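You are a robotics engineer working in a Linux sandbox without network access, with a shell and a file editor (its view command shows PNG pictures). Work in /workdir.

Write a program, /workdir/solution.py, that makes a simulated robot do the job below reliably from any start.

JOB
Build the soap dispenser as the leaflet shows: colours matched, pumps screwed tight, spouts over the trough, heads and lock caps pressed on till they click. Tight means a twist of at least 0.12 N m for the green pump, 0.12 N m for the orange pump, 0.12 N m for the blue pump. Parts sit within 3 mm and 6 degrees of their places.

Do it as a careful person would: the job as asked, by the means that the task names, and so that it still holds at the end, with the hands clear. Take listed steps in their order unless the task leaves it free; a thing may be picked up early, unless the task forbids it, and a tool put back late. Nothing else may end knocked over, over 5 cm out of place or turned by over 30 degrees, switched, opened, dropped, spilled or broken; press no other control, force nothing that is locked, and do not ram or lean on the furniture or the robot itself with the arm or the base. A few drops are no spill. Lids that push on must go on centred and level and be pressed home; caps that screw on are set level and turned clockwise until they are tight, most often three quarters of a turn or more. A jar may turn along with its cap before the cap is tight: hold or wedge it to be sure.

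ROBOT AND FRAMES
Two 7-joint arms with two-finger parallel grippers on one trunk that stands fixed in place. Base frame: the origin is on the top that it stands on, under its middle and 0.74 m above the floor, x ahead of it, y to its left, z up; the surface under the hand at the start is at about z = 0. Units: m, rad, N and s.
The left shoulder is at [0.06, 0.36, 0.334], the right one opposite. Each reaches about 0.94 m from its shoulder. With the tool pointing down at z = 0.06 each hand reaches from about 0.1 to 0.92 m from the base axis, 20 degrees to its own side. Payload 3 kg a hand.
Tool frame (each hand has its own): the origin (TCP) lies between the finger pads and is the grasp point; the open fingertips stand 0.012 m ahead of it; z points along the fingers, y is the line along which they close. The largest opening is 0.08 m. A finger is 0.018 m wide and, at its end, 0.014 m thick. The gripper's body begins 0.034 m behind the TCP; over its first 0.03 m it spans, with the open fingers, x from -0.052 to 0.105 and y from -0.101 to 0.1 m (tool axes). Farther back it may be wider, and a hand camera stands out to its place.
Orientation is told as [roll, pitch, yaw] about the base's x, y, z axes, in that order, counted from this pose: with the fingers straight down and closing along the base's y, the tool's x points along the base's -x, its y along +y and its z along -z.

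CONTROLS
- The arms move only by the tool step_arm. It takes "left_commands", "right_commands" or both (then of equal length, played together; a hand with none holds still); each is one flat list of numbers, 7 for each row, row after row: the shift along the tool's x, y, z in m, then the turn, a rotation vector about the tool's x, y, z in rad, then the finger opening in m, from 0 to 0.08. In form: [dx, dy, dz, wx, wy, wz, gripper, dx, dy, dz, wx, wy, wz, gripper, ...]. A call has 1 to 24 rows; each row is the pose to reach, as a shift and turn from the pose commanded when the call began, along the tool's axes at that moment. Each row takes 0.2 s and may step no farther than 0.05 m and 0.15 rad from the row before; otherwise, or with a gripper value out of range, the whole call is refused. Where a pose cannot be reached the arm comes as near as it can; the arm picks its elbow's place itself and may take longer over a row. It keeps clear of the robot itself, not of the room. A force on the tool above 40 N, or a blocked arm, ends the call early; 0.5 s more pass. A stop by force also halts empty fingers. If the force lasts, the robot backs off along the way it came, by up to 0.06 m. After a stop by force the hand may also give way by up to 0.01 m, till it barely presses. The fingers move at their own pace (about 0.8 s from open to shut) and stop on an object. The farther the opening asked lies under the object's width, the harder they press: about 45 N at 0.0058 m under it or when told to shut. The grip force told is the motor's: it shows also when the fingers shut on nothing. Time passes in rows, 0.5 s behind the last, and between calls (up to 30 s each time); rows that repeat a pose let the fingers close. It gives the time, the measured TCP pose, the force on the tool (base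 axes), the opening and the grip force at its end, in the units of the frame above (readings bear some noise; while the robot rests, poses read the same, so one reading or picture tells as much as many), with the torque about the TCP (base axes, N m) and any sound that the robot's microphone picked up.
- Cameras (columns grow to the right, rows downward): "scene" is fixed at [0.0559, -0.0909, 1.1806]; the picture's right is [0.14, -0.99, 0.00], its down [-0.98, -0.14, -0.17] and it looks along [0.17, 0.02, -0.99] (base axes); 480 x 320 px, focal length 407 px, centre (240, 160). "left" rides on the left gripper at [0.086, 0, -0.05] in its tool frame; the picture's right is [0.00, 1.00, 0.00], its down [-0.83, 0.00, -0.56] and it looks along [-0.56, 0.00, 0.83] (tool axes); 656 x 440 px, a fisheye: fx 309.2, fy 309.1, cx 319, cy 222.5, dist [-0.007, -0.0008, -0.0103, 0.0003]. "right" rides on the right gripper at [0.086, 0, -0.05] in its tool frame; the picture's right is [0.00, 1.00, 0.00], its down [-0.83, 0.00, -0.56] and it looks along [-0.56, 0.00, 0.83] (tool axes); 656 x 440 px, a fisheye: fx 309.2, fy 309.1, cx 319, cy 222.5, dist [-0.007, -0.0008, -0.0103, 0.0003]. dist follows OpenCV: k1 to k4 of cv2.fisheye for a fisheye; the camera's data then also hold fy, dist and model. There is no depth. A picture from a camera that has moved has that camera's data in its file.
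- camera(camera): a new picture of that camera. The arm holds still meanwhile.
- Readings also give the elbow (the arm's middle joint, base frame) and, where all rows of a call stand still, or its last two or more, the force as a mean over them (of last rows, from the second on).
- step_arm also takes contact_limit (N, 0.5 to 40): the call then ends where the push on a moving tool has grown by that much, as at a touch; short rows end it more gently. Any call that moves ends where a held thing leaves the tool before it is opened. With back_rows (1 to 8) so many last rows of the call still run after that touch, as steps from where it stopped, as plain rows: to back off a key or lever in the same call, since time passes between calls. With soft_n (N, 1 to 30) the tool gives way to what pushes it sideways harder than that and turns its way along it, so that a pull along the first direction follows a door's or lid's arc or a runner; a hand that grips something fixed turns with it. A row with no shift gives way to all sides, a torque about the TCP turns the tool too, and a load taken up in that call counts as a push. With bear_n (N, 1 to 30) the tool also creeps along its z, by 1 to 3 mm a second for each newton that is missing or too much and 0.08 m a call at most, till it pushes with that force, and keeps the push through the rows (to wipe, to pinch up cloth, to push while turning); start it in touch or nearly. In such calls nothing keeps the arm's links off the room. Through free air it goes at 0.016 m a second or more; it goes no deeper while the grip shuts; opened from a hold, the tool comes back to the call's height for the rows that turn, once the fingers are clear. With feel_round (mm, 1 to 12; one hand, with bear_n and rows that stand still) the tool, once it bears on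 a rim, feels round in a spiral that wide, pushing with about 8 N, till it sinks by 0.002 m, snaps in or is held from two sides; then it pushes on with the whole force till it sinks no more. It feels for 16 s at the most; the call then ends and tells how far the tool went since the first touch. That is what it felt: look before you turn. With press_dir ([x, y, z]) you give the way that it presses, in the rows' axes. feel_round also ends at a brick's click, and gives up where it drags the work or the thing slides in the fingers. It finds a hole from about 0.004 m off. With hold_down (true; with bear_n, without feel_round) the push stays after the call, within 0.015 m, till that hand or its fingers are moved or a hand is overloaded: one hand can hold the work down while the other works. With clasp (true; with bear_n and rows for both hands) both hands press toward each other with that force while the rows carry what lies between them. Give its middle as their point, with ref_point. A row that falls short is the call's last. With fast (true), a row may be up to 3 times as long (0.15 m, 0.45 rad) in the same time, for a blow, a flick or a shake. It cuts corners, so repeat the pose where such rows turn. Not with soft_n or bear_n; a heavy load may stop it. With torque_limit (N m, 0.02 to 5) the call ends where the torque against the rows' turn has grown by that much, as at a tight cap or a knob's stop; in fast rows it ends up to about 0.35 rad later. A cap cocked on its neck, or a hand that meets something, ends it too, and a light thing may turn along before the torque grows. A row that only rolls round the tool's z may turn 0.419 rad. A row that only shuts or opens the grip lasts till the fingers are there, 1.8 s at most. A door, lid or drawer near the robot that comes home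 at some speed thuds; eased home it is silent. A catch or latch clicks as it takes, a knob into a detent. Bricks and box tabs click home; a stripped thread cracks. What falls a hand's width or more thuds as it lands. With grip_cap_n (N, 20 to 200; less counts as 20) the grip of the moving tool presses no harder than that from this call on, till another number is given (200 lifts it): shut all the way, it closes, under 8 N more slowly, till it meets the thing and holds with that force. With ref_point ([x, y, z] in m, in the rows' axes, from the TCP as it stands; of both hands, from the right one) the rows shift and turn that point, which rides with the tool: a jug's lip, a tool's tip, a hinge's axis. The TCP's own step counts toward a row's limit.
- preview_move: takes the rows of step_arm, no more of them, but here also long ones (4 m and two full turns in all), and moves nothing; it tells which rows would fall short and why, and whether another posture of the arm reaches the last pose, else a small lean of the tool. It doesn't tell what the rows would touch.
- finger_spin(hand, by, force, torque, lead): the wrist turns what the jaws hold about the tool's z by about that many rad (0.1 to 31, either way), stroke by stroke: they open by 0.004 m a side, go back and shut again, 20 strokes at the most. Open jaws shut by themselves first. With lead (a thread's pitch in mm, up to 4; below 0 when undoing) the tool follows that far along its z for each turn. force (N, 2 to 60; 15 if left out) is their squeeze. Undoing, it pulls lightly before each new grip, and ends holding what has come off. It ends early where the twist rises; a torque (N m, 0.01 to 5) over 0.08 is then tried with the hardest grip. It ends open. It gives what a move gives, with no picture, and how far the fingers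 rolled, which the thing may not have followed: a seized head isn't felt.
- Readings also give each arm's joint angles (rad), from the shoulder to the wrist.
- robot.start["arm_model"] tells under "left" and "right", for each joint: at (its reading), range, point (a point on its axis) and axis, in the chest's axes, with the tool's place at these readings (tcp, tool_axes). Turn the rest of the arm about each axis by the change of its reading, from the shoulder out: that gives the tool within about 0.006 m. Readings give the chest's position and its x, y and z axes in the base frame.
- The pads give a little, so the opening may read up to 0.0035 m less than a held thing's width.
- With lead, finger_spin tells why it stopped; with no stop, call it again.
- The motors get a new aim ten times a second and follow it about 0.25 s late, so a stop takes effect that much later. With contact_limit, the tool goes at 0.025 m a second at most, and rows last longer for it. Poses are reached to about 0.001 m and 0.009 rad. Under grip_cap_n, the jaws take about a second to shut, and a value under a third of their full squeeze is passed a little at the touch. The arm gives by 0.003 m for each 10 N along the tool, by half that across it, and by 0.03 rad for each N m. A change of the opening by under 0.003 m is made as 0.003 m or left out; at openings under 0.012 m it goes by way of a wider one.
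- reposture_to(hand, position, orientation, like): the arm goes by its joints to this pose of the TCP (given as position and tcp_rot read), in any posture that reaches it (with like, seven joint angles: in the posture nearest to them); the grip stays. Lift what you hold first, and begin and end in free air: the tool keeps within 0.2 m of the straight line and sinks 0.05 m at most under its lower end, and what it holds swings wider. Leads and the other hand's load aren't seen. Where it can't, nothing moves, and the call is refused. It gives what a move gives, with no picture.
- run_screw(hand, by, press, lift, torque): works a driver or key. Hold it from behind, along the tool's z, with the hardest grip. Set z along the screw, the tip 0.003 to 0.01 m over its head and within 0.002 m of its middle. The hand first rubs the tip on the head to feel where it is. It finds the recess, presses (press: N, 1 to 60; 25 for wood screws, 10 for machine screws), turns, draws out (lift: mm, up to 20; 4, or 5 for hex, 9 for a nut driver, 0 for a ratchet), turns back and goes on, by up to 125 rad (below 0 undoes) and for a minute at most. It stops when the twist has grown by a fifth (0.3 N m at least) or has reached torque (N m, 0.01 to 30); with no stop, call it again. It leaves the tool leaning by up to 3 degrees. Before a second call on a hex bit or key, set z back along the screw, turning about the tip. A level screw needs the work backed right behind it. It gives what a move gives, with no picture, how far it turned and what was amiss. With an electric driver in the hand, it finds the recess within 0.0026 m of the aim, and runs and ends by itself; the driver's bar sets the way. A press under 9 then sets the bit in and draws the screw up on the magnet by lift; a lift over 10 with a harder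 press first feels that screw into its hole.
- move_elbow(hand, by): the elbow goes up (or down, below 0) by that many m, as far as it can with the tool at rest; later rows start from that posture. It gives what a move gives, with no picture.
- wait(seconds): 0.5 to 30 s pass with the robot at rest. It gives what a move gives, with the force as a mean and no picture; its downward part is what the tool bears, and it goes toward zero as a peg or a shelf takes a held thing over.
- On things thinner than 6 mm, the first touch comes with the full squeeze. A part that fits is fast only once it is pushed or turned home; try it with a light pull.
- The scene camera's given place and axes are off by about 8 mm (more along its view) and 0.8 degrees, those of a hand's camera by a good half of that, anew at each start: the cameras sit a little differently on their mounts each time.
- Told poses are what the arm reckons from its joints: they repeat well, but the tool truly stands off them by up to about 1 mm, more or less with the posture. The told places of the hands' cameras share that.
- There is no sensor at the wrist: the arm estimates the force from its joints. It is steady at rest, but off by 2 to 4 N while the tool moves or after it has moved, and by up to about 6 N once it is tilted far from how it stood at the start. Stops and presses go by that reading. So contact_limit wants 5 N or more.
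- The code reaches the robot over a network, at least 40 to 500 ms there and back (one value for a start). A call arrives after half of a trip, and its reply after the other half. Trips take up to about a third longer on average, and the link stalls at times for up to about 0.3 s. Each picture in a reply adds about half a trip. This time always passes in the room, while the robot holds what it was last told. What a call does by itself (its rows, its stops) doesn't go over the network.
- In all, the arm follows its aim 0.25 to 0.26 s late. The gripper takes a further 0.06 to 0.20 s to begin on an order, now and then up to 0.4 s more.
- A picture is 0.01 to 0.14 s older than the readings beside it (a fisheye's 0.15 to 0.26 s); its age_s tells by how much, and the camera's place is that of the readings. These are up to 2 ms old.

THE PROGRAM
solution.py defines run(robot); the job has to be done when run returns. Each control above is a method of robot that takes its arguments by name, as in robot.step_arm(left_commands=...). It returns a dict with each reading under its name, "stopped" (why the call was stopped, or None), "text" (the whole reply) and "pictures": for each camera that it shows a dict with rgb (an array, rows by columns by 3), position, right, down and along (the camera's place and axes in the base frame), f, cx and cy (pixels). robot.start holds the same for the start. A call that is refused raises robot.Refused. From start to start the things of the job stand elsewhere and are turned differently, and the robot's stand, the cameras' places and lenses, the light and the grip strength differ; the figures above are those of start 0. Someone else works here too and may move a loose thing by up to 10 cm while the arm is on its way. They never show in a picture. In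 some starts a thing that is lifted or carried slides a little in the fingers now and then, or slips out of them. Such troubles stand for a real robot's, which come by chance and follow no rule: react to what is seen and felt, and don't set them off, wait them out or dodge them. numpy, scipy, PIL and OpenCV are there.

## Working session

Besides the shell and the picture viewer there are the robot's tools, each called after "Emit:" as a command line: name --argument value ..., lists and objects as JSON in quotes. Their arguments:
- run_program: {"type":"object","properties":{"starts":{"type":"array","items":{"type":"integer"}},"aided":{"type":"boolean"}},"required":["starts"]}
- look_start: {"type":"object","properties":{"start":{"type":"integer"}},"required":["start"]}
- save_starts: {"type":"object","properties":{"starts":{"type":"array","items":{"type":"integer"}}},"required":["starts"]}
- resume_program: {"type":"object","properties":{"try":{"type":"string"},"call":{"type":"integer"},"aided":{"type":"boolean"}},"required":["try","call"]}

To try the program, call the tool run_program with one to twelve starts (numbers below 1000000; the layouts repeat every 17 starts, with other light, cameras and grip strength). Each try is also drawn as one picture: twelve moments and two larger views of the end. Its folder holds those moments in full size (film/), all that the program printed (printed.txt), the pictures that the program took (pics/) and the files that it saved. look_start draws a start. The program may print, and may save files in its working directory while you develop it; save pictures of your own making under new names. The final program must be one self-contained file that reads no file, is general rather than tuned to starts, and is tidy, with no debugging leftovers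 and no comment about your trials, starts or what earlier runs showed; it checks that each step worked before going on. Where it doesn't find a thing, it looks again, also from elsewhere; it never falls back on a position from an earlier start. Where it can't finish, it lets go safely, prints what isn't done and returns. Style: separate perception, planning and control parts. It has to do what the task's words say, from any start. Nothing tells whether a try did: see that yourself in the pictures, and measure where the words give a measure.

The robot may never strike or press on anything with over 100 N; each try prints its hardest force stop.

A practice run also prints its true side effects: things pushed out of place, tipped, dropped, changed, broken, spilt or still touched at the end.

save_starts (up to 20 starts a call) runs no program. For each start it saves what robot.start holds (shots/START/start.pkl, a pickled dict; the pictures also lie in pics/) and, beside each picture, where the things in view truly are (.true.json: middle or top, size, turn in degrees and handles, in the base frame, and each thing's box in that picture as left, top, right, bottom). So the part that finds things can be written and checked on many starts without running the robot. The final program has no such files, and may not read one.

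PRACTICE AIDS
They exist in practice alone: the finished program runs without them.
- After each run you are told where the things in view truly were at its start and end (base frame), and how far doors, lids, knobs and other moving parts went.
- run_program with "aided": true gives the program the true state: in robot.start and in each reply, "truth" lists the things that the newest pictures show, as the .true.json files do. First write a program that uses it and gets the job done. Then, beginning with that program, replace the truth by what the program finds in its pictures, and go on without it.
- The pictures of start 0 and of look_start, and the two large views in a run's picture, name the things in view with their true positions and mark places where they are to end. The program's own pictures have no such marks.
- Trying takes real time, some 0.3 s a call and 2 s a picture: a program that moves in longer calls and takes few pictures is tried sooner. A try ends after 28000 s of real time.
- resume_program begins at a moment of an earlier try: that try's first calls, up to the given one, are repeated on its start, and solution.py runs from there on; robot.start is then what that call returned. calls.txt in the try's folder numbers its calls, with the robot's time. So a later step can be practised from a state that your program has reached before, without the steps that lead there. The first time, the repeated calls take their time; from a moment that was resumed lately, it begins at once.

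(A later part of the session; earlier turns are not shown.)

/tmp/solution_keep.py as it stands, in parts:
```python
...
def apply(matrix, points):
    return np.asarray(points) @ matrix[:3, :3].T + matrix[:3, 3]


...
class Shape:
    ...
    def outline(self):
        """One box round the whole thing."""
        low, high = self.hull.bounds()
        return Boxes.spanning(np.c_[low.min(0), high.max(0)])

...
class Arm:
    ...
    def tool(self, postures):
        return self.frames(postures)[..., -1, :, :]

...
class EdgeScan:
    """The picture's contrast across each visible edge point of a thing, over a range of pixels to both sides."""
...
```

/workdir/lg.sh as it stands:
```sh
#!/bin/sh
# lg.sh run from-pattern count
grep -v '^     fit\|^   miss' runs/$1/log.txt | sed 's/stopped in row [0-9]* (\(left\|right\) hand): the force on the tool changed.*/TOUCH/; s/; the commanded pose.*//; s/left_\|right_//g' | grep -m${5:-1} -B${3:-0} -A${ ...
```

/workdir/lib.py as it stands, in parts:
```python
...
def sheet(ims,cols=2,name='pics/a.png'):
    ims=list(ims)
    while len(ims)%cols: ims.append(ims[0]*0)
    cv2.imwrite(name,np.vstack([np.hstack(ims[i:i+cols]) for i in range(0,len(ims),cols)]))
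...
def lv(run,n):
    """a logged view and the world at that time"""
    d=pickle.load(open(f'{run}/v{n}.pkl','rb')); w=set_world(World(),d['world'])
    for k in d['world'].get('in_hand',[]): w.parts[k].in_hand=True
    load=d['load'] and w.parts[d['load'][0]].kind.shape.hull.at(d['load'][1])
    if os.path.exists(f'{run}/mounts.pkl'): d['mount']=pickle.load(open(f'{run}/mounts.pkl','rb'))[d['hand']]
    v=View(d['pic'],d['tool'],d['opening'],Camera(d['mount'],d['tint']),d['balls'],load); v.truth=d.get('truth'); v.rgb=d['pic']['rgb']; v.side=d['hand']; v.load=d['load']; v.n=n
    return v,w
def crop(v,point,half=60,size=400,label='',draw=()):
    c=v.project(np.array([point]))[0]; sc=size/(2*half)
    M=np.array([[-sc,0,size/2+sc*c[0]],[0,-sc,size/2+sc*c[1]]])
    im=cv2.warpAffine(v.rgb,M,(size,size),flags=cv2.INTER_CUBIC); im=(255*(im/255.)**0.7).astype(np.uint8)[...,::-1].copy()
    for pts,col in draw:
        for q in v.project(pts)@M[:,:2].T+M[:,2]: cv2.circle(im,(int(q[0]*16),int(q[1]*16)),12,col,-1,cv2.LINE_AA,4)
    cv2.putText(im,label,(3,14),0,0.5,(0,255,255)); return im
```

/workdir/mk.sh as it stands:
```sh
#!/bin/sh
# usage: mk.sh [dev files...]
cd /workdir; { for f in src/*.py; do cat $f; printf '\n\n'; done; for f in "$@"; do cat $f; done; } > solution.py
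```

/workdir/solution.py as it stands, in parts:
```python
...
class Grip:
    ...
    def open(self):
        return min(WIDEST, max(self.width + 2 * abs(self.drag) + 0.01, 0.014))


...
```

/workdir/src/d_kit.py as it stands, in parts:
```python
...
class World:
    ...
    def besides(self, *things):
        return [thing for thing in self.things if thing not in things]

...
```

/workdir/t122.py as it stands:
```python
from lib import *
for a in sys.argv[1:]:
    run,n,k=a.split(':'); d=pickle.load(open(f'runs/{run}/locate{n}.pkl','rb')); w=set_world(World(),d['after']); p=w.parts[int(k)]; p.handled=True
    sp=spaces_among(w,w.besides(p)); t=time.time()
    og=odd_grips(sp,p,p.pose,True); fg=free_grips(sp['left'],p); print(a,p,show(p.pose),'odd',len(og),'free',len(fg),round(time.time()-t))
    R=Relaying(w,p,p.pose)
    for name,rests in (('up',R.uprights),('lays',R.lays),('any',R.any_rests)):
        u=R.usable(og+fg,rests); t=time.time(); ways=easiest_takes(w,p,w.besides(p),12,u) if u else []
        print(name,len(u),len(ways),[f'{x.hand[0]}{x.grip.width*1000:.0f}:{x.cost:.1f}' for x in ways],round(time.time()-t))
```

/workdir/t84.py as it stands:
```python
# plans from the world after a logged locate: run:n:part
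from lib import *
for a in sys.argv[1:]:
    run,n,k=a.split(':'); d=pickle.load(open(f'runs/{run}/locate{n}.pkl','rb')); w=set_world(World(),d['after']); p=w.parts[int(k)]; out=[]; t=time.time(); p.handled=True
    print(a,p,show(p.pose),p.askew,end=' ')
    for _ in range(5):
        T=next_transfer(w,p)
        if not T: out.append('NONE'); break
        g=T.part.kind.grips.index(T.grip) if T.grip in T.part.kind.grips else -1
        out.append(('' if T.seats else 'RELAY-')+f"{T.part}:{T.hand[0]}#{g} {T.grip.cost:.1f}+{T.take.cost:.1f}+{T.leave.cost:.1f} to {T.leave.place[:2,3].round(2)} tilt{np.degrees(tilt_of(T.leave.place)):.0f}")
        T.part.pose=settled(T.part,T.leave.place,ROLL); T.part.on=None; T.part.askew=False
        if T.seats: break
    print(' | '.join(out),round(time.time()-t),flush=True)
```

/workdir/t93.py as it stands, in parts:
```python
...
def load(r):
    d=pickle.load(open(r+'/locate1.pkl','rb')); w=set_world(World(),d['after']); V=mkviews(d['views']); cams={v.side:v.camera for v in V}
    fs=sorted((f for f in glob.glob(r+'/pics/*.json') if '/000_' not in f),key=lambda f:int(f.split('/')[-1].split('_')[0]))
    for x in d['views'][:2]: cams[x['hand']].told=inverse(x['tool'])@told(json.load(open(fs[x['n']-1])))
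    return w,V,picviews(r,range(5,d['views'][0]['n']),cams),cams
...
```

```bash
cd /workdir && (python t84.py 040_start84:7:2 040_start84:8:2 > o1.txt 2>&1 &); python t122.py 040_start84:7:2 040_start82:25:13 040_start82:12:8 040_start82:12:9; sleep 20; cat o1.txt
```

```text
040_start84:7:2 blue name plate [373.85 250.24  25.2 ] yaw -97.09 tilt 91.45 odd 3 free 0 10
up 0 0 [] 0
lays 3 2 ['r32:4.8', 'l32:7.2'] 0
any 3 2 ['r32:4.8', 'l32:7.2'] 0
040_start82:25:13 green pump head [ 412.83 -138.22   18.59] yaw 90.87 tilt 84.46 odd 0 free 0 5
up 0 0 [] 0
lays 0 0 [] 0
any 0 0 [] 0
040_start82:12:8 lock cap [170.54 399.99   9.45] yaw -126.92 tilt 90.00 odd 0 free 0 1
up 0 0 [] 0
lays 0 0 [] 0
any 0 0 [] 0
040_start82:12:9 lock cap [ 321.77 -119.88    0.  ] yaw 0.00 tilt 0.00 odd 30 free 22 5
up 52 12 ['l19:5.0', 'r19:5.1', 'l19:5.3', 'l19:5.5', 'r19:5.7', 'r19:5.7', 'r19:5.8', 'r19:5.8', 'l19:5.9', 'r19:5.9', 'l19:5.9', 'r19:6.0'] 3
lays 0 0 [] 0
any 52 12 ['l19:5.0', 'r19:5.1', 'l19:5.3', 'l19:5.5', 'r19:5.7', 'r19:5.7', 'r19:5.8', 'r19:5.8', 'l19:5.9', 'r19:5.9', 'l19:5.9', 'r19:6.0'] 3
040_start84:7:2 blue name plate [373.85 250.24  25.2 ] yaw -97.09 tilt 91.45 True RELAY-blue name plate:r#-1 4.5+0.3+0.2 to [ 0.5  -0.19] tilt90 | blue name plate:r#45 2.2+1.1+1.2 to [0.31 0.18] tilt0 42
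```

```bash
cd /workdir && cat o1.txt | cut -c1-250; ./mk.sh dev/hook.py && python -c "import ast;ast.parse(open('solution.py').read())"; pgrep -f t84 | wc -l
```

```text
040_start84:7:2 blue name plate [373.85 250.24  25.2 ] yaw -97.09 tilt 91.45 True RELAY-blue name plate:r#-1 4.5+0.3+0.2 to [ 0.5  -0.19] tilt90 | blue name plate:r#45 2.2+1.1+1.2 to [0.31 0.18] tilt0 42
040_start84:8:2 blue name plate [373.89 250.16  25.22] yaw 82.63 tilt 91.93 True NONE 22
0
```

Emit:
run_program --starts '[85,86,87,88,89,90,91,92,93,94,95,96]' --aided true

```text
start 85: the program ran to its end; ended at 1819 s after 1096 calls; force stops 0; side effects: none; picture: runs/042_start85/film.png
truly, at the start (base frame, m): dispenser stand middle [0.287, -0.115, 0.054], turned -98.0 degrees; green square bottle middle [0.342, 0.374, 0.051], turned -97.0 degrees; blue square bottle middle [0.544, 0.278, 0.051], turned 27.0 degrees; lock bar middle [0.42, -0.141, 0.015], turned -87.0 degrees; drip trough middle [0.419, 0.169, 0.009], turned -95.0 degrees; green pump middle [0.377, -0.501, 0.076], turned -84.0 degrees; green pump head middle [0.209, -0.626, 0.01], turned -15.0 degrees; orange pump middle [0.362, -0.362, 0.076], turned -84.0 degrees; orange pump head middle [0.466, -0.326, 0.01], turned 48.0 degrees; blue pump middle [0.369, -0.431, 0.076], turned -84.0 degrees; blue pump head middle [0.193, -0.505, 0.009], turned -110.0 degrees; lock cap middle [0.261, 0.046, 0.01], turned 110.0 degrees; pump rest middle [0.369, -0.431, 0.045], turned -84.0 degrees; dispenser leaflet middle [0.625, -0.181, 0.133], turned -91.0 degrees; bar rest middle [0.42, -0.141, 0.006], turned -87.0 degrees; head board middle [0.227, -0.441, 0.008], turned -80.0 degrees
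truly, at the end (base frame, m): dispenser stand middle [0.287, -0.115, 0.054], turned -98.0 degrees; green square bottle middle [0.321, -0.052, 0.061], turned 82.0 degrees; green name plate middle [0.286, -0.048, 0.026], turned 82.0 degrees; orange square bottle middle [0.313, -0.118, 0.061], turned -98.0 degrees; orange name plate middle [0.278, -0.114, 0.026], turned -98.0 degrees; blue square bottle middle [0.305, -0.184, 0.061], turned -8.0 degrees; blue name plate middle [0.269, -0.18, 0.026], turned 83.0 degrees; lock bar middle [0.313, -0.118, 0.095], turned 83.0 degrees; drip trough middle [0.25, -0.11, 0.019], turned -97.0 degrees; green pump middle [0.321, -0.052, 0.086], turned -29.0 degrees; green pump head middle [0.301, -0.049, 0.136], turned -98.0 degrees; orange pump middle [0.313, -0.118, 0.086], turned -122.0 degrees; orange pump head middle [0.293, -0.114, 0.136], turned -99.0 degrees; blue pump middle [0.305, -0.184, 0.086], turned -17.0 degrees; blue pump head middle [0.285, -0.18, 0.136], turned -100.0 degrees; lock cap middle [0.298, -0.23, 0.108], turned -14.0 degrees
trough: the trough is not where it should be
orange bottle: the orange bottle is not where it should be
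orange bottle: the orange bottle is not where it should be
the dispenser is built

start 86: the program ran to its end; ended at 2057 s after 1110 calls; force stops 0; side effects: none; picture: runs/042_start86/film.png
truly, at the start (base frame, m): dispenser stand middle [0.262, 0.3, 0.054], turned -90.0 degrees; green square bottle middle [0.29, 0.499, 0.051], turned -82.0 degrees; green name plate middle [0.159, 0.501, 0.022], turned -88.0 degrees; orange square bottle middle [0.067, 0.619, 0.051], turned 82.0 degrees; orange name plate middle [0.158, 0.571, 0.022], turned -88.0 degrees; blue square bottle middle [0.334, 0.579, 0.051], turned -34.0 degrees; blue name plate middle [0.156, 0.641, 0.022], turned -88.0 degrees; lock bar middle [0.404, 0.255, 0.015], turned -94.0 degrees; drip trough middle [0.227, 0.612, 0.009], turned 94.0 degrees; green pump middle [0.309, -0.079, 0.076], turned -97.0 degrees; green pump head middle [0.026, 0.176, 0.01], turned 179.0 degrees; orange pump middle [0.327, 0.06, 0.076], turned -97.0 degrees; orange pump head middle [0.151, 0.123, 0.01], turned -7.0 degrees; blue pump middle [0.318, -0.009, 0.076], turned -97.0 degrees; blue pump head middle [0.456, -0.018, 0.01], turned -132.0 degrees; lock cap middle [0.398, 0.455, 0.01], turned -175.0 degrees
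truly, at the end (base frame, m): dispenser stand middle [0.261, 0.299, 0.054], turned -90.0 degrees; green square bottle middle [0.288, 0.365, 0.061], turned 88.0 degrees; green name plate middle [0.252, 0.364, 0.026], turned -90.0 degrees; orange square bottle middle [0.288, 0.299, 0.061], turned -90.0 degrees; orange name plate middle [0.252, 0.299, 0.026], turned -91.0 degrees; blue square bottle middle [0.288, 0.233, 0.061], turned 179.0 degrees; blue name plate middle [0.251, 0.232, 0.026], turned 90.0 degrees; lock bar middle [0.288, 0.299, 0.095], turned -90.0 degrees; drip trough middle [0.225, 0.298, 0.019], turned -90.0 degrees; green pump middle [0.288, 0.365, 0.086], turned -129.0 degrees; green pump head middle [0.268, 0.365, 0.136], turned -90.0 degrees; orange pump middle [0.288, 0.299, 0.086], turned -84.0 degrees; orange pump head middle [0.268, 0.3, 0.136], turned -91.0 degrees; blue pump middle [0.288, 0.233, 0.086], turned -128.0 degrees; blue pump head middle [0.267, 0.234, 0.136], turned -91.0 degrees; lock cap middle [0.287, 0.186, 0.108], turned 171.0 degrees
green name plate: the left arm finds no free path
green name plate: the left arm finds no free path
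blue name plate: the left arm finds no free path
lock bar: it does not go into its seat
the dispenser is built

start 87: the program ran to its end; ended at 1671 s after 898 calls; force stops 0; side effects: none; picture: runs/042_start87/film.png
truly, at the start (base frame, m): dispenser stand middle [0.318, -0.077, 0.054], turned -96.0 degrees; green square bottle middle [0.096, 0.217, 0.051], turned 135.0 degrees; green name plate middle [0.239, 0.191, 0.022], turned -85.0 degrees; orange square bottle middle [0.391, 0.297, 0.051], turned -91.0 degrees; orange name plate middle [0.233, 0.261, 0.022], turned -85.0 degrees; blue square bottle middle [0.44, 0.411, 0.051], turned 47.0 degrees; blue name plate middle [0.227, 0.33, 0.022], turned -85.0 degrees; lock bar middle [0.453, -0.013, 0.015], turned -98.0 degrees; drip trough middle [0.318, 0.19, 0.009], turned -95.0 degrees; green pump middle [0.351, -0.428, 0.076], turned -94.0 degrees; green pump head middle [0.238, -0.399, 0.01], turned 174.0 degrees; orange pump middle [0.36, -0.288, 0.076], turned -94.0 degrees; orange pump head middle [0.216, -0.201, 0.01], turned -178.0 degrees; blue pump middle [0.356, -0.358, 0.076], turned -94.0 degrees; blue pump head middle [0.475, -0.247, 0.01], turned 147.0 degrees; lock cap middle [0.128, 0.147, 0.01], turned -175.0 degrees
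truly, at the end (base frame, m): dispenser stand middle [0.318, -0.077, 0.054], turned -96.0 degrees; green square bottle middle [0.352, -0.013, 0.061], turned 84.0 degrees; green name plate middle [0.316, -0.011, 0.026], turned -96.0 degrees; orange square bottle middle [0.345, -0.08, 0.061], turned 174.0 degrees; orange name plate middle [0.308, -0.076, 0.026], turned -96.0 degrees; blue square bottle middle [0.339, -0.146, 0.061], turned -96.0 degrees; blue name plate middle [0.302, -0.141, 0.026], turned 84.0 degrees; lock bar middle [0.345, -0.08, 0.095], turned -96.0 degrees; drip trough middle [0.282, -0.073, 0.019], turned -96.0 degrees; green pump middle [0.352, -0.013, 0.086], turned -25.0 degrees; green pump head middle [0.331, -0.011, 0.136], turned -96.0 degrees; orange pump middle [0.345, -0.08, 0.086], turned -85.0 degrees; orange pump head middle [0.325, -0.078, 0.136], turned -95.0 degrees; blue pump middle [0.339, -0.146, 0.086], turned -85.0 degrees; blue pump head middle [0.318, -0.144, 0.136], turned -95.0 degrees; lock cap middle [0.356, 0.033, 0.108], turned 134.0 degrees
the dispenser is built

start 88: the program ran to its end; ended at 3620 s after 1942 calls; force stops 0; side effects: none; picture: runs/042_start88/film.png
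truly, at the start (base frame, m): dispenser stand middle [0.282, -0.279, 0.054], turned -93.0 degrees; green square bottle middle [0.531, 0.056, 0.051], turned -139.0 degrees; green name plate middle [0.115, -0.149, 0.022], turned -93.0 degrees; orange square bottle middle [0.361, -0.089, 0.051], turned 174.0 degrees; orange name plate middle [0.118, -0.079, 0.022], turned -93.0 degrees; blue square bottle middle [0.358, 0.2, 0.051], turned -36.0 degrees; blue name plate middle [0.122, -0.009, 0.022], turned -93.0 degrees; lock bar middle [0.441, -0.24, 0.015], turned -93.0 degrees; drip trough middle [0.273, -0.006, 0.009], turned -86.0 degrees; green pump middle [0.413, -0.576, 0.076], turned -88.0 degrees; green pump head middle [0.154, -0.658, 0.01], turned 154.0 degrees; orange pump middle [0.408, -0.436, 0.076], turned -88.0 degrees; orange pump head middle [0.189, -0.58, 0.01], turned 87.0 degrees; blue pump middle [0.411, -0.506, 0.076], turned -88.0 degrees; blue pump head middle [0.139, -0.465, 0.01], turned -23.0 degrees; lock cap middle [0.337, 0.01, 0.01], turned 163.0 degrees
truly, at the end (base frame, m): dispenser stand middle [0.281, -0.279, 0.054], turned -94.0 degrees; green square bottle middle [0.312, -0.216, 0.061], turned -94.0 degrees; green name plate middle [0.276, -0.212, 0.026], turned -93.0 degrees; orange square bottle middle [0.308, -0.281, 0.061], turned -4.0 degrees; orange name plate middle [0.272, -0.279, 0.026], turned 86.0 degrees; blue square bottle middle [0.304, -0.347, 0.061], turned 86.0 degrees; blue name plate middle [0.268, -0.345, 0.026], turned -94.0 degrees; lock bar middle [0.308, -0.282, 0.095], turned 87.0 degrees; drip trough middle [0.244, -0.277, 0.019], turned -93.0 degrees; green pump middle [0.312, -0.216, 0.086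], turned -31.0 degrees; green pump head middle [0.292, -0.215, 0.136], turned -93.0 degrees; orange pump middle [0.308, -0.281, 0.086], turned -92.0 degrees; orange pump head middle [0.288, -0.28, 0.136], turned -94.0 degrees; blue pump middle [0.304, -0.347, 0.086], turned -92.0 degrees; blue pump head middle [0.284, -0.346, 0.136], turned -93.0 degrees; lock cap middle [0.315, -0.168, 0.108], turned 173.0 degrees
green name plate: something is in the way
orange name plate: the orange name plate is not where it should be
blue name plate: the blue name plate is not where it should be
blue name plate: the blue name plate is not where it should be
lock cap: the stand is not where it was
lock cap: the stand is not where it was
lock cap: the stand is not where it was
lock cap: the stand is not where it was
lock cap: the stand is not where it was
lock cap: the stand is not where it was
lock cap: the stand is not where it was
the dispenser is built

start 89: the program ran to its end; ended at 1861 s after 1127 calls; force stops 0; side effects: none; picture: runs/042_start89/film.png
truly, at the start (base frame, m): dispenser stand middle [0.333, -0.12, 0.054], turned 87.0 degrees; green square bottle middle [0.441, 0.12, 0.051], turned -21.0 degrees; green name plate middle [0.279, 0.116, 0.022], turned -71.0 degrees; orange square bottle middle [0.152, -0.136, 0.051], turned -18.0 degrees; orange name plate middle [0.256, 0.182, 0.022], turned -71.0 degrees; blue square bottle middle [0.17, -0.013, 0.051], turned -176.0 degrees; blue name plate middle [0.233, 0.248, 0.022], turned -71.0 degrees; lock bar middle [0.476, -0.129, 0.015], turned -95.0 degrees; drip trough middle [0.368, 0.199, 0.009], turned -86.0 degrees; green pump middle [0.42, -0.498, 0.076], turned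 -128.0 degrees; green pump head middle [0.231, -0.307, 0.01], turned -102.0 degrees; orange pump middle [0.506, -0.387, 0.076], turned -128.0 degrees; orange pump head middle [0.283, -0.596, 0.01], turned 100.0 degrees; blue pump middle [0.463, -0.443, 0.076], turned -128.0 degrees; blue pump head middle [0.417, -0.637, 0.01], turned 106.0 degrees; lock cap middle [0.131, -0.243, 0.01], turned -62.0 degrees
truly, at the end (base frame, m): dispenser stand middle [0.333, -0.12, 0.054], turned 87.0 degrees; green square bottle middle [0.303, -0.184, 0.061], turned -93.0 degrees; green name plate middle [0.34, -0.186, 0.026], turned -92.0 degrees; orange square bottle middle [0.307, -0.118, 0.061], turned -3.0 degrees; orange name plate middle [0.343, -0.12, 0.026], turned -93.0 degrees; blue square bottle middle [0.311, -0.053, 0.061], turned -93.0 degrees; blue name plate middle [0.346, -0.054, 0.026], turned -93.0 degrees; lock bar middle [0.307, -0.118, 0.095], turned -93.0 degrees; drip trough middle [0.37, -0.122, 0.019], turned -93.0 degrees; green pump middle [0.42, -0.498, 0.076], turned -128.0 degrees; green pump head middle [0.601, 0.291, 0.01], turned 90.0 degrees; orange pump middle [0.506, -0.387, 0.076], turned -128.0 degrees; orange pump head middle [0.283, -0.596, 0.01], turned 100.0 degrees; blue pump middle [0.463, -0.443, 0.076], turned -128.0 degrees; blue pump head middle [0.417, -0.637, 0.01], turned 106.0 degrees; lock cap middle [0.421, 0.25, 0.01], turned -122.0 degrees
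orange name plate: the orange name plate has slipped out of the fingers
lock cap: the lock cap has slipped out of the fingers
lock cap: no hand can get at it
lock cap: no hand can get at it
lock cap: no hand can get at it
lock cap: no hand can get at it
lock cap: no hand can get at it
lock cap: no hand can get at it
lock cap: no hand can get at it
lock cap: no hand can get at it
lock cap: no hand can get at it
lock cap: no hand can get at it
lock cap: no hand can get at it
not done: lock cap, lock cap, green pump, orange pump, blue pump, green pump head, orange pump head, blue pump head

start 90: the program ran to its end; ended at 1552 s after 887 calls; force stops 0; side effects: none; picture: runs/042_start90/film.png
truly, at the start (base frame, m): dispenser stand middle [0.204, -0.088, 0.054], turned -61.0 degrees; green square bottle middle [0.391, 0.218, 0.051], turned 84.0 degrees; green name plate middle [0.21, 0.159, 0.022], turned -91.0 degrees; orange square bottle middle [0.348, 0.117, 0.051], turned 59.0 degrees; orange name plate middle [0.21, 0.229, 0.022], turned -91.0 degrees; blue square bottle middle [0.511, 0.249, 0.051], turned 176.0 degrees; blue name plate middle [0.211, 0.299, 0.022], turned -91.0 degrees; lock bar middle [0.427, -0.059, 0.015], turned -72.0 degrees; drip trough middle [0.275, 0.33, 0.009], turned -92.0 degrees; green pump middle [0.384, -0.428, 0.076], turned -84.0 degrees; green pump head middle [0.228, -0.413, 0.018], turned 7.0 degrees; orange pump middle [0.369, -0.289, 0.076], turned -84.0 degrees; orange pump head middle [0.377, -0.51, 0.01], turned 82.0 degrees; blue pump middle [0.376, -0.359, 0.076], turned -84.0 degrees; blue pump head middle [0.487, -0.315, 0.01], turned -133.0 degrees; lock cap middle [0.16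, 0.088, 0.01], turned -108.0 degrees
truly, at the end (base frame, m): dispenser stand middle [0.203, -0.086, 0.054], turned -61.0 degrees; green square bottle middle [0.194, -0.016, 0.061], turned 119.0 degrees; green name plate middle [0.163, -0.033, 0.026], turned -60.0 degrees; orange square bottle middle [0.227, -0.072, 0.061], turned 29.0 degrees; orange name plate middle [0.195, -0.09, 0.026], turned 120.0 degrees; blue square bottle middle [0.259, -0.129, 0.061], turned 119.0 degrees; blue name plate middle [0.227, -0.148, 0.026], turned 120.0 degrees; lock bar middle [0.226, -0.072, 0.095], turned 120.0 degrees; drip trough middle [0.171, -0.103, 0.019], turned 119.0 degrees; green pump middle [0.194, -0.016, 0.086], turned -70.0 degrees; green pump head middle [0.176, -0.025, 0.136], turned -62.0 degrees; orange pump middle [0.227, -0.072, 0.086], turned -116.0 degrees; orange pump head middle [0.209, -0.082, 0.136], turned -60.0 degrees; blue pump middle [0.259, -0.129, 0.086], turned -114.0 degrees; blue pump head middle [0.241, -0.139, 0.136], turned -61.0 degrees; lock cap middle [0.171, 0.026, 0.108], turned -94.0 degrees
lock bar: it does not go into its seat
the dispenser is built

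start 91: the program ran to its end; ended at 2922 s after 1694 calls; force stops 0; side effects: none; picture: runs/042_start91/film.png
truly, at the start (base frame, m): dispenser stand middle [0.324, 0.302, 0.054], turned -96.0 degrees; green square bottle middle [0.262, 0.508, 0.051], turned -171.0 degrees; green name plate middle [0.233, 0.627, 0.022], turned -93.0 degrees; orange square bottle middle [0.377, 0.571, 0.051], turned 98.0 degrees; orange name plate middle [0.236, 0.697, 0.022], turned -93.0 degrees; blue square bottle middle [0.445, 0.621, 0.051], turned -174.0 degrees; blue name plate middle [0.239, 0.766, 0.022], turned -93.0 degrees; lock bar middle [0.477, 0.299, 0.015], turned -93.0 degrees; drip trough middle [0.315, 0.659, 0.009], turned -88.0 degrees; green pump middle [0.385, -0.038, 0.076], turned -83.0 degrees; green pump head middle [0.563, 0.035, 0.01], turned -71.0 degrees; orange pump middle [0.369, 0.101, 0.076], turned -83.0 degrees; orange pump head middle [0.13, 0.064, 0.01], turned 45.0 degrees; blue pump middle [0.377, 0.032, 0.076], turned -83.0 degrees; blue pump head middle [0.256, -0.104, 0.01], turned -76.0 degrees; lock cap middle [0.436, 0.491, 0.01], turned -122.0 degrees
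truly, at the end (base frame, m): dispenser stand middle [0.325, 0.302, 0.054], turned -96.0 degrees; green square bottle middle [0.359, 0.365, 0.061], turned 174.0 degrees; green name plate middle [0.324, 0.367, 0.026], turned 84.0 degrees; orange square bottle middle [0.351, 0.299, 0.061], turned -96.0 degrees; orange name plate middle [0.315, 0.303, 0.026], turned -96.0 degrees; blue square bottle middle [0.344, 0.233, 0.061], turned -96.0 degrees; blue name plate middle [0.308, 0.237, 0.026], turned -97.0 degrees; lock bar middle [0.352, 0.299, 0.095], turned 84.0 degrees; drip trough middle [0.289, 0.305, 0.019], turned -96.0 degrees; green pump middle [0.359, 0.365, 0.086], turned -134.0 degrees; green pump head middle [0.339, 0.367, 0.136], turned -97.0 degrees; orange pump middle [0.351, 0.299, 0.086], turned -66.0 degrees; orange pump head middle [0.33, 0.302, 0.136], turned -96.0 degrees; blue pump middle [0.344, 0.233, 0.086], turned -105.0 degrees; blue pump head middle [0.324, 0.236, 0.136], turned -96.0 degrees; lock cap middle [0.339, 0.186, 0.108], turned 152.0 degrees
orange name plate: it does not sit well
green bottle: the green bottle has slipped out of the fingers
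green bottle: the lock cap is not where it should be
green bottle: the blue bottle has slipped out of the fingers
blue bottle: the blue bottle has slipped out of the fingers
green pump head: the green pump head has slipped out of the fingers
green pump head: the green pump head has slipped out of the fingers
green pump head: the green pump head has slipped out of the fingers
the dispenser is built

start 92: the program ran to its end; ended at 1818 s after 1026 calls; force stops 0; side effects: none; picture: runs/042_start92/film.png
truly, at the start (base frame, m): dispenser stand middle [0.287, -0.059, 0.054], turned -83.0 degrees; green square bottle middle [0.421, 0.222, 0.051], turned -165.0 degrees; green name plate middle [0.285, 0.132, 0.022], turned -100.0 degrees; orange square bottle middle [0.424, 0.108, 0.051], turned -32.0 degrees; orange name plate middle [0.296, 0.201, 0.022], turned -100.0 degrees; blue square bottle middle [0.022, 0.102, 0.051], turned -167.0 degrees; blue name plate middle [0.308, 0.27, 0.022], turned -100.0 degrees; lock bar middle [0.415, -0.134, 0.015], turned -90.0 degrees; drip trough middle [0.117, 0.024, 0.009], turned 75.0 degrees; green pump middle [0.437, -0.493, 0.076], turned -91.0 degrees; green pump head middle [0.177, -0.121, 0.01], turned 173.0 degrees; orange pump middle [0.44, -0.353, 0.076], turned -91.0 degrees; orange pump head middle [0.085, -0.166, 0.01], turned -132.0 degrees; blue pump middle [0.438, -0.423, 0.076], turned -91.0 degrees; blue pump head middle [0.269, -0.591, 0.01], turned -145.0 degrees; lock cap middle [0.362, -0.283, 0.01], turned 172.0 degrees
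truly, at the end (base frame, m): dispenser stand middle [0.285, -0.06, 0.054], turned -83.0 degrees; green square bottle middle [0.304, 0.008, 0.061], turned -173.0 degrees; green name plate middle [0.268, 0.005, 0.026], turned -83.0 degrees; orange square bottle middle [0.312, -0.057, 0.061], turned -84.0 degrees; orange name plate middle [0.276, -0.061, 0.026], turned 96.0 degrees; blue square bottle middle [0.32, -0.122, 0.061], turned 97.0 degrees; blue name plate middle [0.284, -0.125, 0.026], turned -83.0 degrees; lock bar middle [0.312, -0.057, 0.095], turned -83.0 degrees; drip trough middle [0.249, -0.063, 0.019], turned -83.0 degrees; green pump middle [0.304, 0.008, 0.086], turned -114.0 degrees; green pump head middle [0.284, 0.006, 0.136], turned -83.0 degrees; orange pump middle [0.312, -0.057, 0.086], turned -56.0 degrees; orange pump head middle [0.291, -0.059, 0.136], turned -82.0 degrees; blue pump middle [0.32, -0.122, 0.086], turned -10.0 degrees; blue pump head middle [0.3, -0.124, 0.136], turned -82.0 degrees; lock cap middle [0.325, -0.169, 0.108], turned -140.0 degrees
orange name plate: it does not sit well
blue bottle: the left arm finds no free path
the dispenser is built

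start 93: the program ran to its end; ended at 1489 s after 883 calls; force stops 0; side effects: none; picture: runs/042_start93/film.png
truly, at the start (base frame, m): dispenser stand middle [0.284, -0.265, 0.054], turned -96.0 degrees; green square bottle middle [0.468, -0.093, 0.051], turned 82.0 degrees; green name plate middle [0.265, 0.014, 0.022], turned -101.0 degrees; orange square bottle middle [0.569, 0.103, 0.051], turned 46.0 degrees; orange name plate middle [0.278, 0.082, 0.022], turned -101.0 degrees; blue square bottle middle [0.369, 0.181, 0.051], turned -100.0 degrees; blue name plate middle [0.291, 0.151, 0.022], turned -101.0 degrees; lock bar middle [0.455, -0.261, 0.015], turned -91.0 degrees; drip trough middle [0.48, 0.012, 0.009], turned 174.0 degrees; green pump middle [0.401, -0.637, 0.076], turned -85.0 degrees; green pump head middle [0.113, -0.55, 0.01], turned 47.0 degrees; orange pump middle [0.389, -0.498, 0.076], turned -85.0 degrees; orange pump head middle [0.165, -0.72, 0.01], turned -65.0 degrees; blue pump middle [0.395, -0.567, 0.076], turned -85.0 degrees; blue pump head middle [0.107, -0.22, 0.01], turned -156.0 degrees; lock cap middle [0.391, -0.359, 0.01], turned -69.0 degrees
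truly, at the end (base frame, m): dispenser stand middle [0.286, -0.264, 0.054], turned -97.0 degrees; green square bottle middle [0.321, -0.201, 0.061], turned 172.0 degrees; green name plate middle [0.286, -0.198, 0.026], turned -97.0 degrees; orange square bottle middle [0.313, -0.267, 0.061], turned -98.0 degrees; orange name plate middle [0.277, -0.263, 0.026], turned 82.0 degrees; blue square bottle middle [0.304, -0.333, 0.061], turned -8.0 degrees; blue name plate middle [0.269, -0.328, 0.026], turned 82.0 degrees; lock bar middle [0.312, -0.267, 0.095], turned -98.0 degrees; drip trough middle [0.25, -0.258, 0.019], turned 82.0 degrees; green pump middle [0.321, -0.201, 0.086], turned -4.0 degrees; green pump head middle [0.301, -0.199, 0.136], turned -97.0 degrees; orange pump middle [0.313, -0.267, 0.086], turned -124.0 degrees; orange pump head middle [0.293, -0.264, 0.136], turned -98.0 degrees; blue pump middle [0.304, -0.333, 0.086], turned -93.0 degrees; blue pump head middle [0.283, -0.331, 0.136], turned -97.0 degrees; lock cap middle [0.327, -0.155, 0.108], turned -1.0 degrees
the dispenser is built

start 94: the program ran to its end; ended at 1717 s after 997 calls; force stops 0; side effects: none; picture: runs/042_start94/film.png
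truly, at the start (base frame, m): dispenser stand middle [0.327, 0.226, 0.054], turned -93.0 degrees; green square bottle middle [0.559, 0.633, 0.051], turned 45.0 degrees; green name plate middle [0.206, 0.404, 0.022], turned -84.0 degrees; orange square bottle middle [0.175, 0.225, 0.051], turned 139.0 degrees; orange name plate middle [0.199, 0.474, 0.022], turned -84.0 degrees; blue square bottle middle [0.443, 0.627, 0.051], turned 27.0 degrees; blue name plate middle [0.192, 0.543, 0.022], turned -84.0 degrees; lock bar middle [0.455, 0.248, 0.015], turned -86.0 degrees; drip trough middle [0.324, 0.587, 0.009], turned 103.0 degrees; green pump middle [0.373, -0.169, 0.076], turned -85.0 degrees; green pump head middle [0.196, -0.093, 0.01], turned 134.0 degrees; orange pump middle [0.361, -0.029, 0.076], turned -85.0 degrees; orange pump head middle [0.455, 0.006, 0.01], turned -28.0 degrees; blue pump middle [0.367, -0.099, 0.076], turned -85.0 degrees; blue pump head middle [0.151, 0.099, 0.01], turned -49.0 degrees; lock cap middle [0.168, 0.61, 0.01], turned 133.0 degrees
truly, at the end (base frame, m): dispenser stand middle [0.327, 0.225, 0.054], turned -93.0 degrees; green square bottle middle [0.357, 0.29, 0.061], turned 177.0 degrees; green name plate middle [0.322, 0.291, 0.026], turned 87.0 degrees; orange square bottle middle [0.354, 0.224, 0.061], turned 87.0 degrees; orange name plate middle [0.318, 0.226, 0.026], turned -93.0 degrees; blue square bottle middle [0.349, 0.158, 0.061], turned -93.0 degrees; blue name plate middle [0.314, 0.159, 0.026], turned -93.0 degrees; lock bar middle [0.353, 0.224, 0.095], turned 86.0 degrees; drip trough middle [0.29, 0.227, 0.019], turned 87.0 degrees; green pump middle [0.357, 0.29, 0.086], turned -73.0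 degrees; green pump head middle [0.337, 0.291, 0.136], turned -93.0 degrees; orange pump middle [0.354, 0.224, 0.086], turned -104.0 degrees; orange pump head middle [0.334, 0.225, 0.136], turned -92.0 degrees; blue pump middle [0.349, 0.158, 0.086], turned -103.0 degrees; blue pump head middle [0.329, 0.16, 0.136], turned -94.0 degrees; lock cap middle [0.347, 0.111, 0.108], turned 38.0 degrees
green pump head: the green pump head is not where it should be
the dispenser is built

start 95: the program ran to its end; ended at 2691 s after 1372 calls; force stops 4, the hardest at 40 N; side effects: none; picture: runs/042_start95/film.png
truly, at the start (base frame, m): dispenser stand middle [0.318, -0.13, 0.054], turned -93.0 degrees; green square bottle middle [0.399, 0.172, 0.051], turned -15.0 degrees; green name plate middle [0.191, 0.104, 0.022], turned -57.0 degrees; orange square bottle middle [0.42, 0.087, 0.051], turned 73.0 degrees; orange name plate middle [0.152, 0.163, 0.022], turned -57.0 degrees; blue square bottle middle [0.158, -0.057, 0.051], turned -91.0 degrees; blue name plate middle [0.114, 0.221, 0.022], turned -57.0 degrees; lock bar middle [0.461, -0.153, 0.015], turned -98.0 degrees; drip trough middle [0.299, 0.139, 0.009], turned -64.0 degrees; green pump middle [0.35, -0.568, 0.076], turned -96.0 degrees; green pump head middle [0.191, -0.393, 0.01], turned -51.0 degrees; orange pump middle [0.364, -0.429, 0.076], turned -96.0 degrees; orange pump head middle [0.175, -0.249, 0.01], turned -87.0 degrees; blue pump middle [0.357, -0.499, 0.076], turned -96.0 degrees; blue pump head middle [0.354, -0.332, 0.01], turned -31.0 degrees; lock cap middle [0.242, -0.32, 0.01], turned -107.0 degrees
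truly, at the end (base frame, m): dispenser stand middle [0.317, -0.128, 0.054], turned -93.0 degrees; green square bottle middle [0.347, -0.064, 0.061], turned -3.0 degrees; green name plate middle [0.311, -0.061, 0.026], turned -93.0 degrees; orange square bottle middle [0.344, -0.13, 0.061], turned -3.0 degrees; orange name plate middle [0.308, -0.127, 0.026], turned 87.0 degrees; blue square bottle middle [0.341, -0.196, 0.061], turned -3.0 degrees; blue name plate middle [0.305, -0.194, 0.026], turned 87.0 degrees; lock bar middle [0.344, -0.13, 0.095], turned -93.0 degrees; drip trough middle [0.281, -0.126, 0.019], turned -93.0 degrees; green pump middle [0.347, -0.064, 0.086], turned -9.0 degrees; green pump head middle [0.327, -0.062, 0.136], turned -93.0 degrees; orange pump middle [0.344, -0.13, 0.086], turned -112.0 degrees; orange pump head middle [0.324, -0.129, 0.136], turned -92.0 degrees; blue pump middle [0.341, -0.196, 0.086], turned -23.0 degrees; blue pump head middle [0.321, -0.195, 0.136], turned -93.0 degrees; lock cap middle [0.349, -0.017, 0.108], turned -142.0 degrees
green name plate: the green name plate has slipped out of the fingers
green name plate: no hand can get at it
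green name plate: no hand can get at it
green name plate: something is in the way
green name plate: the fingers missed it
the dispenser is built

start 96: the program ran to its end; ended at 1927 s after 978 calls; force stops 0; side effects: none; picture: runs/042_start96/film.png
truly, at the start (base frame, m): dispenser stand middle [0.335, -0.043, 0.054], turned -90.0 degrees; green square bottle middle [0.438, 0.453, 0.051], turned -146.0 degrees; green name plate middle [0.205, 0.188, 0.022], turned -100.0 degrees; orange square bottle middle [0.341, 0.188, 0.051], turned -162.0 degrees; blue square bottle middle [0.424, 0.139, 0.051], turned -164.0 degrees; lock bar middle [0.459, -0.055, 0.015], turned -87.0 degrees; drip trough middle [0.127, 0.101, 0.009], turned 90.0 degrees; green pump middle [0.379, -0.442, 0.076], turned -113.0 degrees; green pump head middle [0.124, -0.164, 0.01], turned -82.0 degrees; orange pump middle [0.432, -0.313, 0.076], turned -113.0 degrees; orange pump head middle [0.233, -0.364, 0.008], turned -137.0 degrees; blue pump middle [0.406, -0.378, 0.076], turned -113.0 degrees; blue pump head middle [0.195, -0.26, 0.01], turned 10.0 degrees; lock cap middle [0.195, -0.037, 0.01], turned -126.0 degrees; lock cap middle [0.226, -0.098, 0.01], turned -135.0 degrees; pump rest middle [0.406, -0.378, 0.045], turned -113.0 degrees
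truly, at the end (base frame, m): dispenser stand middle [0.335, -0.043, 0.054], turned -90.0 degrees; green square bottle middle [0.363, 0.022, 0.061], turned 180.0 degrees; green name plate middle [0.326, 0.022, 0.026], turned -91.0 degrees; orange square bottle middle [0.362, -0.044, 0.061], turned 180.0 degrees; orange name plate middle [0.326, -0.044, 0.026], turned 90.0 degrees; blue square bottle middle [0.362, -0.11, 0.061], turned 90.0 degrees; blue name plate middle [0.325, -0.109, 0.026], turned 90.0 degrees; lock bar middle [0.362, -0.044, 0.095], turned -91.0 degrees; drip trough middle [0.299, -0.043, 0.019], turned -90.0 degrees; green pump middle [0.363, 0.022, 0.086], turned -38.0 degrees; green pump head middle [0.342, 0.022, 0.136], turned -91.0 degrees; orange pump middle [0.362, -0.044, 0.086], turned -98.0 degrees; orange pump head middle [0.342, -0.041, 0.136], turned -97.0 degrees; blue pump middle [0.362, -0.11, 0.086], turned -82.0 degrees; blue pump head middle [0.342, -0.11, 0.136], turned -91.0 degrees; lock cap middle [0.362, 0.069, 0.108], turned -141.0 degrees
green name plate: it does not sit well
orange name plate: it does not sit well
the dispenser is built
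```

```bash
cd /workdir; grep -A22 "take orange pump head" runs/042_start96/log.txt | cut -c1-190; echo; W=200 ./lg.sh 042_start89 "lock cap has slipped" 8 12 1
```

```text
== t=1762.5 cpu=207 take orange pump head right grip#23 1.5+1.6+0.1 
     fit v149 orange pump head 3.0 [1.6 -0.0 0.3|-0.0 -0.3 -0.7] 0.64/185
     fit v149 orange pump head 1.0 [0.0 0.1 0.3|0.0 0.0 0.0] 0.65/185
       orange pump head True T[-3.3, -0.9, 1.0] yaw2.9 tilt24/20
     fit v149 orange pump head 1.0 [0.0 0.1 0.3|0.0 -0.0 -0.1] 0.64/185
     fit v150 orange pump head 1.0 [0.5 0.2 0.3|0.0 -1.2 -3.4] 0.64/184
     fit v149 orange pump head 3.0 [0.9 -2.8 0.0|0.0 0.0 -1.5] 0.51/216
     fit v149 orange pump head 1.0 [-0.1 -0.0 0.0|0.0 0.0 0.1] 0.51/216
     fit v150 orange pump head 1.0 [0.2 -0.1 0.2|0.0 0.0 -0.1] 0.51/432
     fit v149 orange pump head 3.0 [0.8 -4.1 -0.0|0.0 0.0 -2.0] 0.31/215
     fit v149 orange pump head 1.0 [-0.1 -1.1 -0.2|0.0 0.0 0.2] 0.41/214
     fit v150 orange pump head 1.0 [-0.4 -0.9 -0.5|0.0 0.0 0.5] 0.37/427
     fit v149 orange pump head 3.0 [0.8 -0.2 1.8|-0.9 -2.5 -0.2] 0.70/179
     fit v149 orange pump head 1.0 [0.0 -0.0 0.1|-0.0 -0.0 -0.0] 0.68/182
     fit v150 orange pump head 1.0 [0.5 0.0 0.0|-0.1 -1.1 -0.2] 0.63/365
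     fit v150 orange pump head 1.0 [0.2 0.0 -0.1|0.1 -0.5 -0.0] 0.63/367
       orange pump head True T[-3.9, -0.9, -0.9] yaw4.6 tilt24/19
   took True w=0.0224
   REFUSED right from [0.047, -0.361, -0.178, -2.637, -1.997, 3.208, -1.302] to [0.213, -0.175, -0.089, -2.478, -1.217, 2.738, -0.455] other [-0.0, -0.55, 0.0, -1.75, 0.0, 1.2, 0.78] it foun
     fit v151 orange pump head 0.5 [-0.9 -0.0 -0.1|-0.0 0.1 -0.3] 0.19/116
     fit v151 orange pump head 0.5 [0.4 0.1 -0.0|-0.1 -0.0 -7.8] 0.43/113
   hand v151 before T[-5.5, 0.5, -1.4] yaw-9.0 tilt16/0 after T[-2.8, -0.1, -1.4] yaw-1.2 tilt16/0 d=[0.1 -0.0 -0.0|-0.0 -0.0 -7.8]
     fit v151 stand 3.0 [1.2 0.6 -0.6|0.0 0.0 -0.4] 0.62/1587

   seated [0.0 0.2 -1.4|0.1 -0.1 -0.2] fast=False
       stand True T[0.2, 0.8, 0.5] yaw0.2 tilt0/0
   inseat v119 lock bar [0.2 0.1 -0.6|-0.7 -0.0 -0.1] T[-1.0, -0.2, 0.1] yaw0.3 tilt0/1
== t=907.3 cpu=147 take lock cap left grip#4 0.6+0.3+0.1 
       lock cap True T[-42.9, -316.1, 0.3] yaw0.0 tilt0/0
       lock cap True T[-43.0, -315.9, 0.3] yaw0.0 tilt0/0
   took True w=0.0182
     t=935.9 z=203.9 F=[ 0.5 -0.6 -1.9] Tz=-0.04 w=0.0 thud stopped (left hand): the held thing left the tool
!! lock cap: the lock cap has slipped out of the fingers
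== t=935.9 recover False
   fallen lock cap [147.7 -325.8 0.0|0.0 0.0 75.0] 0.85/569 askew=False T[75.7, 37.5, 0.3] yaw0.0 tilt0/0
locate 4 18 doubt [] moved ['lock cap[147.7 -325.8 19.1|-109.6 142.8 0.0]']
   recovered t=1026.5 cpu=160
== t=1026.5 cpu=172 take lock cap left grip#4 0.6+0.6+0.2 RELAY [420.0 250.0 0.0|0.0 0.0 180.0]
       lock cap True T[1.1, 1.0, 0.3] yaw0.0 tilt0/0
       lock cap True T[1.0, 1.0, 0.3] yaw0.0 tilt0/0
   took True w=0.0179
   hand v142 before T[-0.5, -0.4, -0.7] yaw0.0 tilt0/0 after T[-0.5, -0.4, -0.9] yaw0.0 tilt0/0 d=[0.0 -0.0 0.2|-0.0 0.0 -0.0]
   hand v143 before T[-0.8, 0.0, 0.1] yaw0.0 tilt0/0 after T[-0.8, 0.0, 0.2] yaw0.0 tilt0/0 d=[-0.0 0.0 -0.1|-0.0 0.0 -0.0]
     t=1089.4 z=17.4 F=[-0.6 -0.5  0.8] Tz=0.03 w=0.0179  TOUCH
       lock cap True T[-1.0, -0.2, 0.3] yaw0.0 tilt0/0
```

```bash
cd /workdir && grep -A45 "take orange pump head" runs/042_start96/log.txt | tail -24 | cut -c1-170; cat > t126.py <<'EOF'
from lib import *
run='runs/'+sys.argv[1]; ims=[]; k=int(sys.argv[2]); half=int(sys.argv[3])
for n in sys.argv[4:]:
    v,w=lv(run,int(n)); p=w.parts[k]
    if v.load and v.load[0]==k: p.pose=v.tool@v.load[1]
    c=apply(p.pose,p.kind.shape.outline.poses[0][:3,3])
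    ims.append(crop(v,c,half,400,f'{n}',[(EdgeScan(p,p.pose,v,w.besides(p),3).points,(0,255,255))]))
sheet(ims,min(4,len(ims)))
EOF
python t126.py 042_start96 14 80 149 150 151 152
```

```text
     fit v151 stand 3.0 [1.2 0.6 -0.6|0.0 0.0 -0.4] 0.62/1587
     fit v151 stand 1.0 [0.0 0.0 -0.6|0.0 0.0 -0.0] 0.62/1587
       stand True T[-1.8, -2.1, 0.5] yaw0.5 tilt0/0
     fit v152 orange pump head 0.5 [0.4 0.2 0.0|-0.1 -0.0 0.0] 0.49/113
     fit v152 orange pump head 0.5 [0.4 0.2 0.0|-0.1 -0.0 0.0] 0.48/113
   hand v152 before T[-2.9, 0.6, -1.6] yaw-1.4 tilt16/0 after T[-2.9, 0.6, -1.6] yaw-1.5 tilt16/0 d=[-0.0 0.0 0.0|0.0 0.0 0.0]
     fit v152 stand 1.0 [0.0 0.0 -0.4|0.0 0.0 0.1] 0.71/1620
       stand True T[-1.8, -2.1, 0.5] yaw0.3 tilt0/0
     fit v152 orange pump 0.7 [0.1 -0.1 0.0|0.0 0.0 0.0] 0.19/24
       orange pump False T[2.0, 1.9, 0.3] yaw0.0 tilt0/0
   miss [[0.0, -0.2], [-0.1, -0.2]]
     t=1825.8 z=165.3 F=[-0.6  0.  -0.7] Tz=0.06 w=0.0221  stopped in row 4 (right hand): the force on the tool changed by as much as was asked; the commanded pose now li
   touch [0.3 0.1 13.9|0.2 -0.1 -0.2] short=0
     t=1830.9 z=159.9 F=[-0.8  0.9 -0.3] Tz=0.18 w=0.0221  stopped in row 5 (right hand): it sank and bears again, or is held from two sides; the commanded pose is now th
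     t=1852.3 z=153.3 F=[-1.3  1.3 21.6] Tz=0.19 w=0.0213 snap 
   seated [0.1 -2.7 1.9|-0.2 0.0 -0.5] fast=True
== t=1860.2 cpu=216 take blue pump head left grip#3 0.6+0.7+0.1 
     fit v154 blue pump head 3.0 [-1.0 1.8 0.2|0.0 0.0 1.7] 0.71/194
     fit v154 blue pump head 1.0 [-0.0 0.0 0.2|0.0 0.0 0.2] 0.75/194
       blue pump head True T[-0.7, -1.6, 0.0] yaw-1.0 tilt0/0
     fit v154 blue pump head 1.0 [-0.0 -0.0 0.2|0.0 0.0 0.0] 0.74/194
     fit v155 blue pump head 1.0 [-0.1 -0.3 0.2|0.0 0.0 0.2] 0.62/194
     fit v154 blue pump head 3.0 [0.0 0.0 0.2|0.0 0.0 -0.1] 0.71/194
     fit v154 blue pump head 1.0 [-0.0 -0.0 0.2|0.0 0.0 0.1] 0.74/194
```

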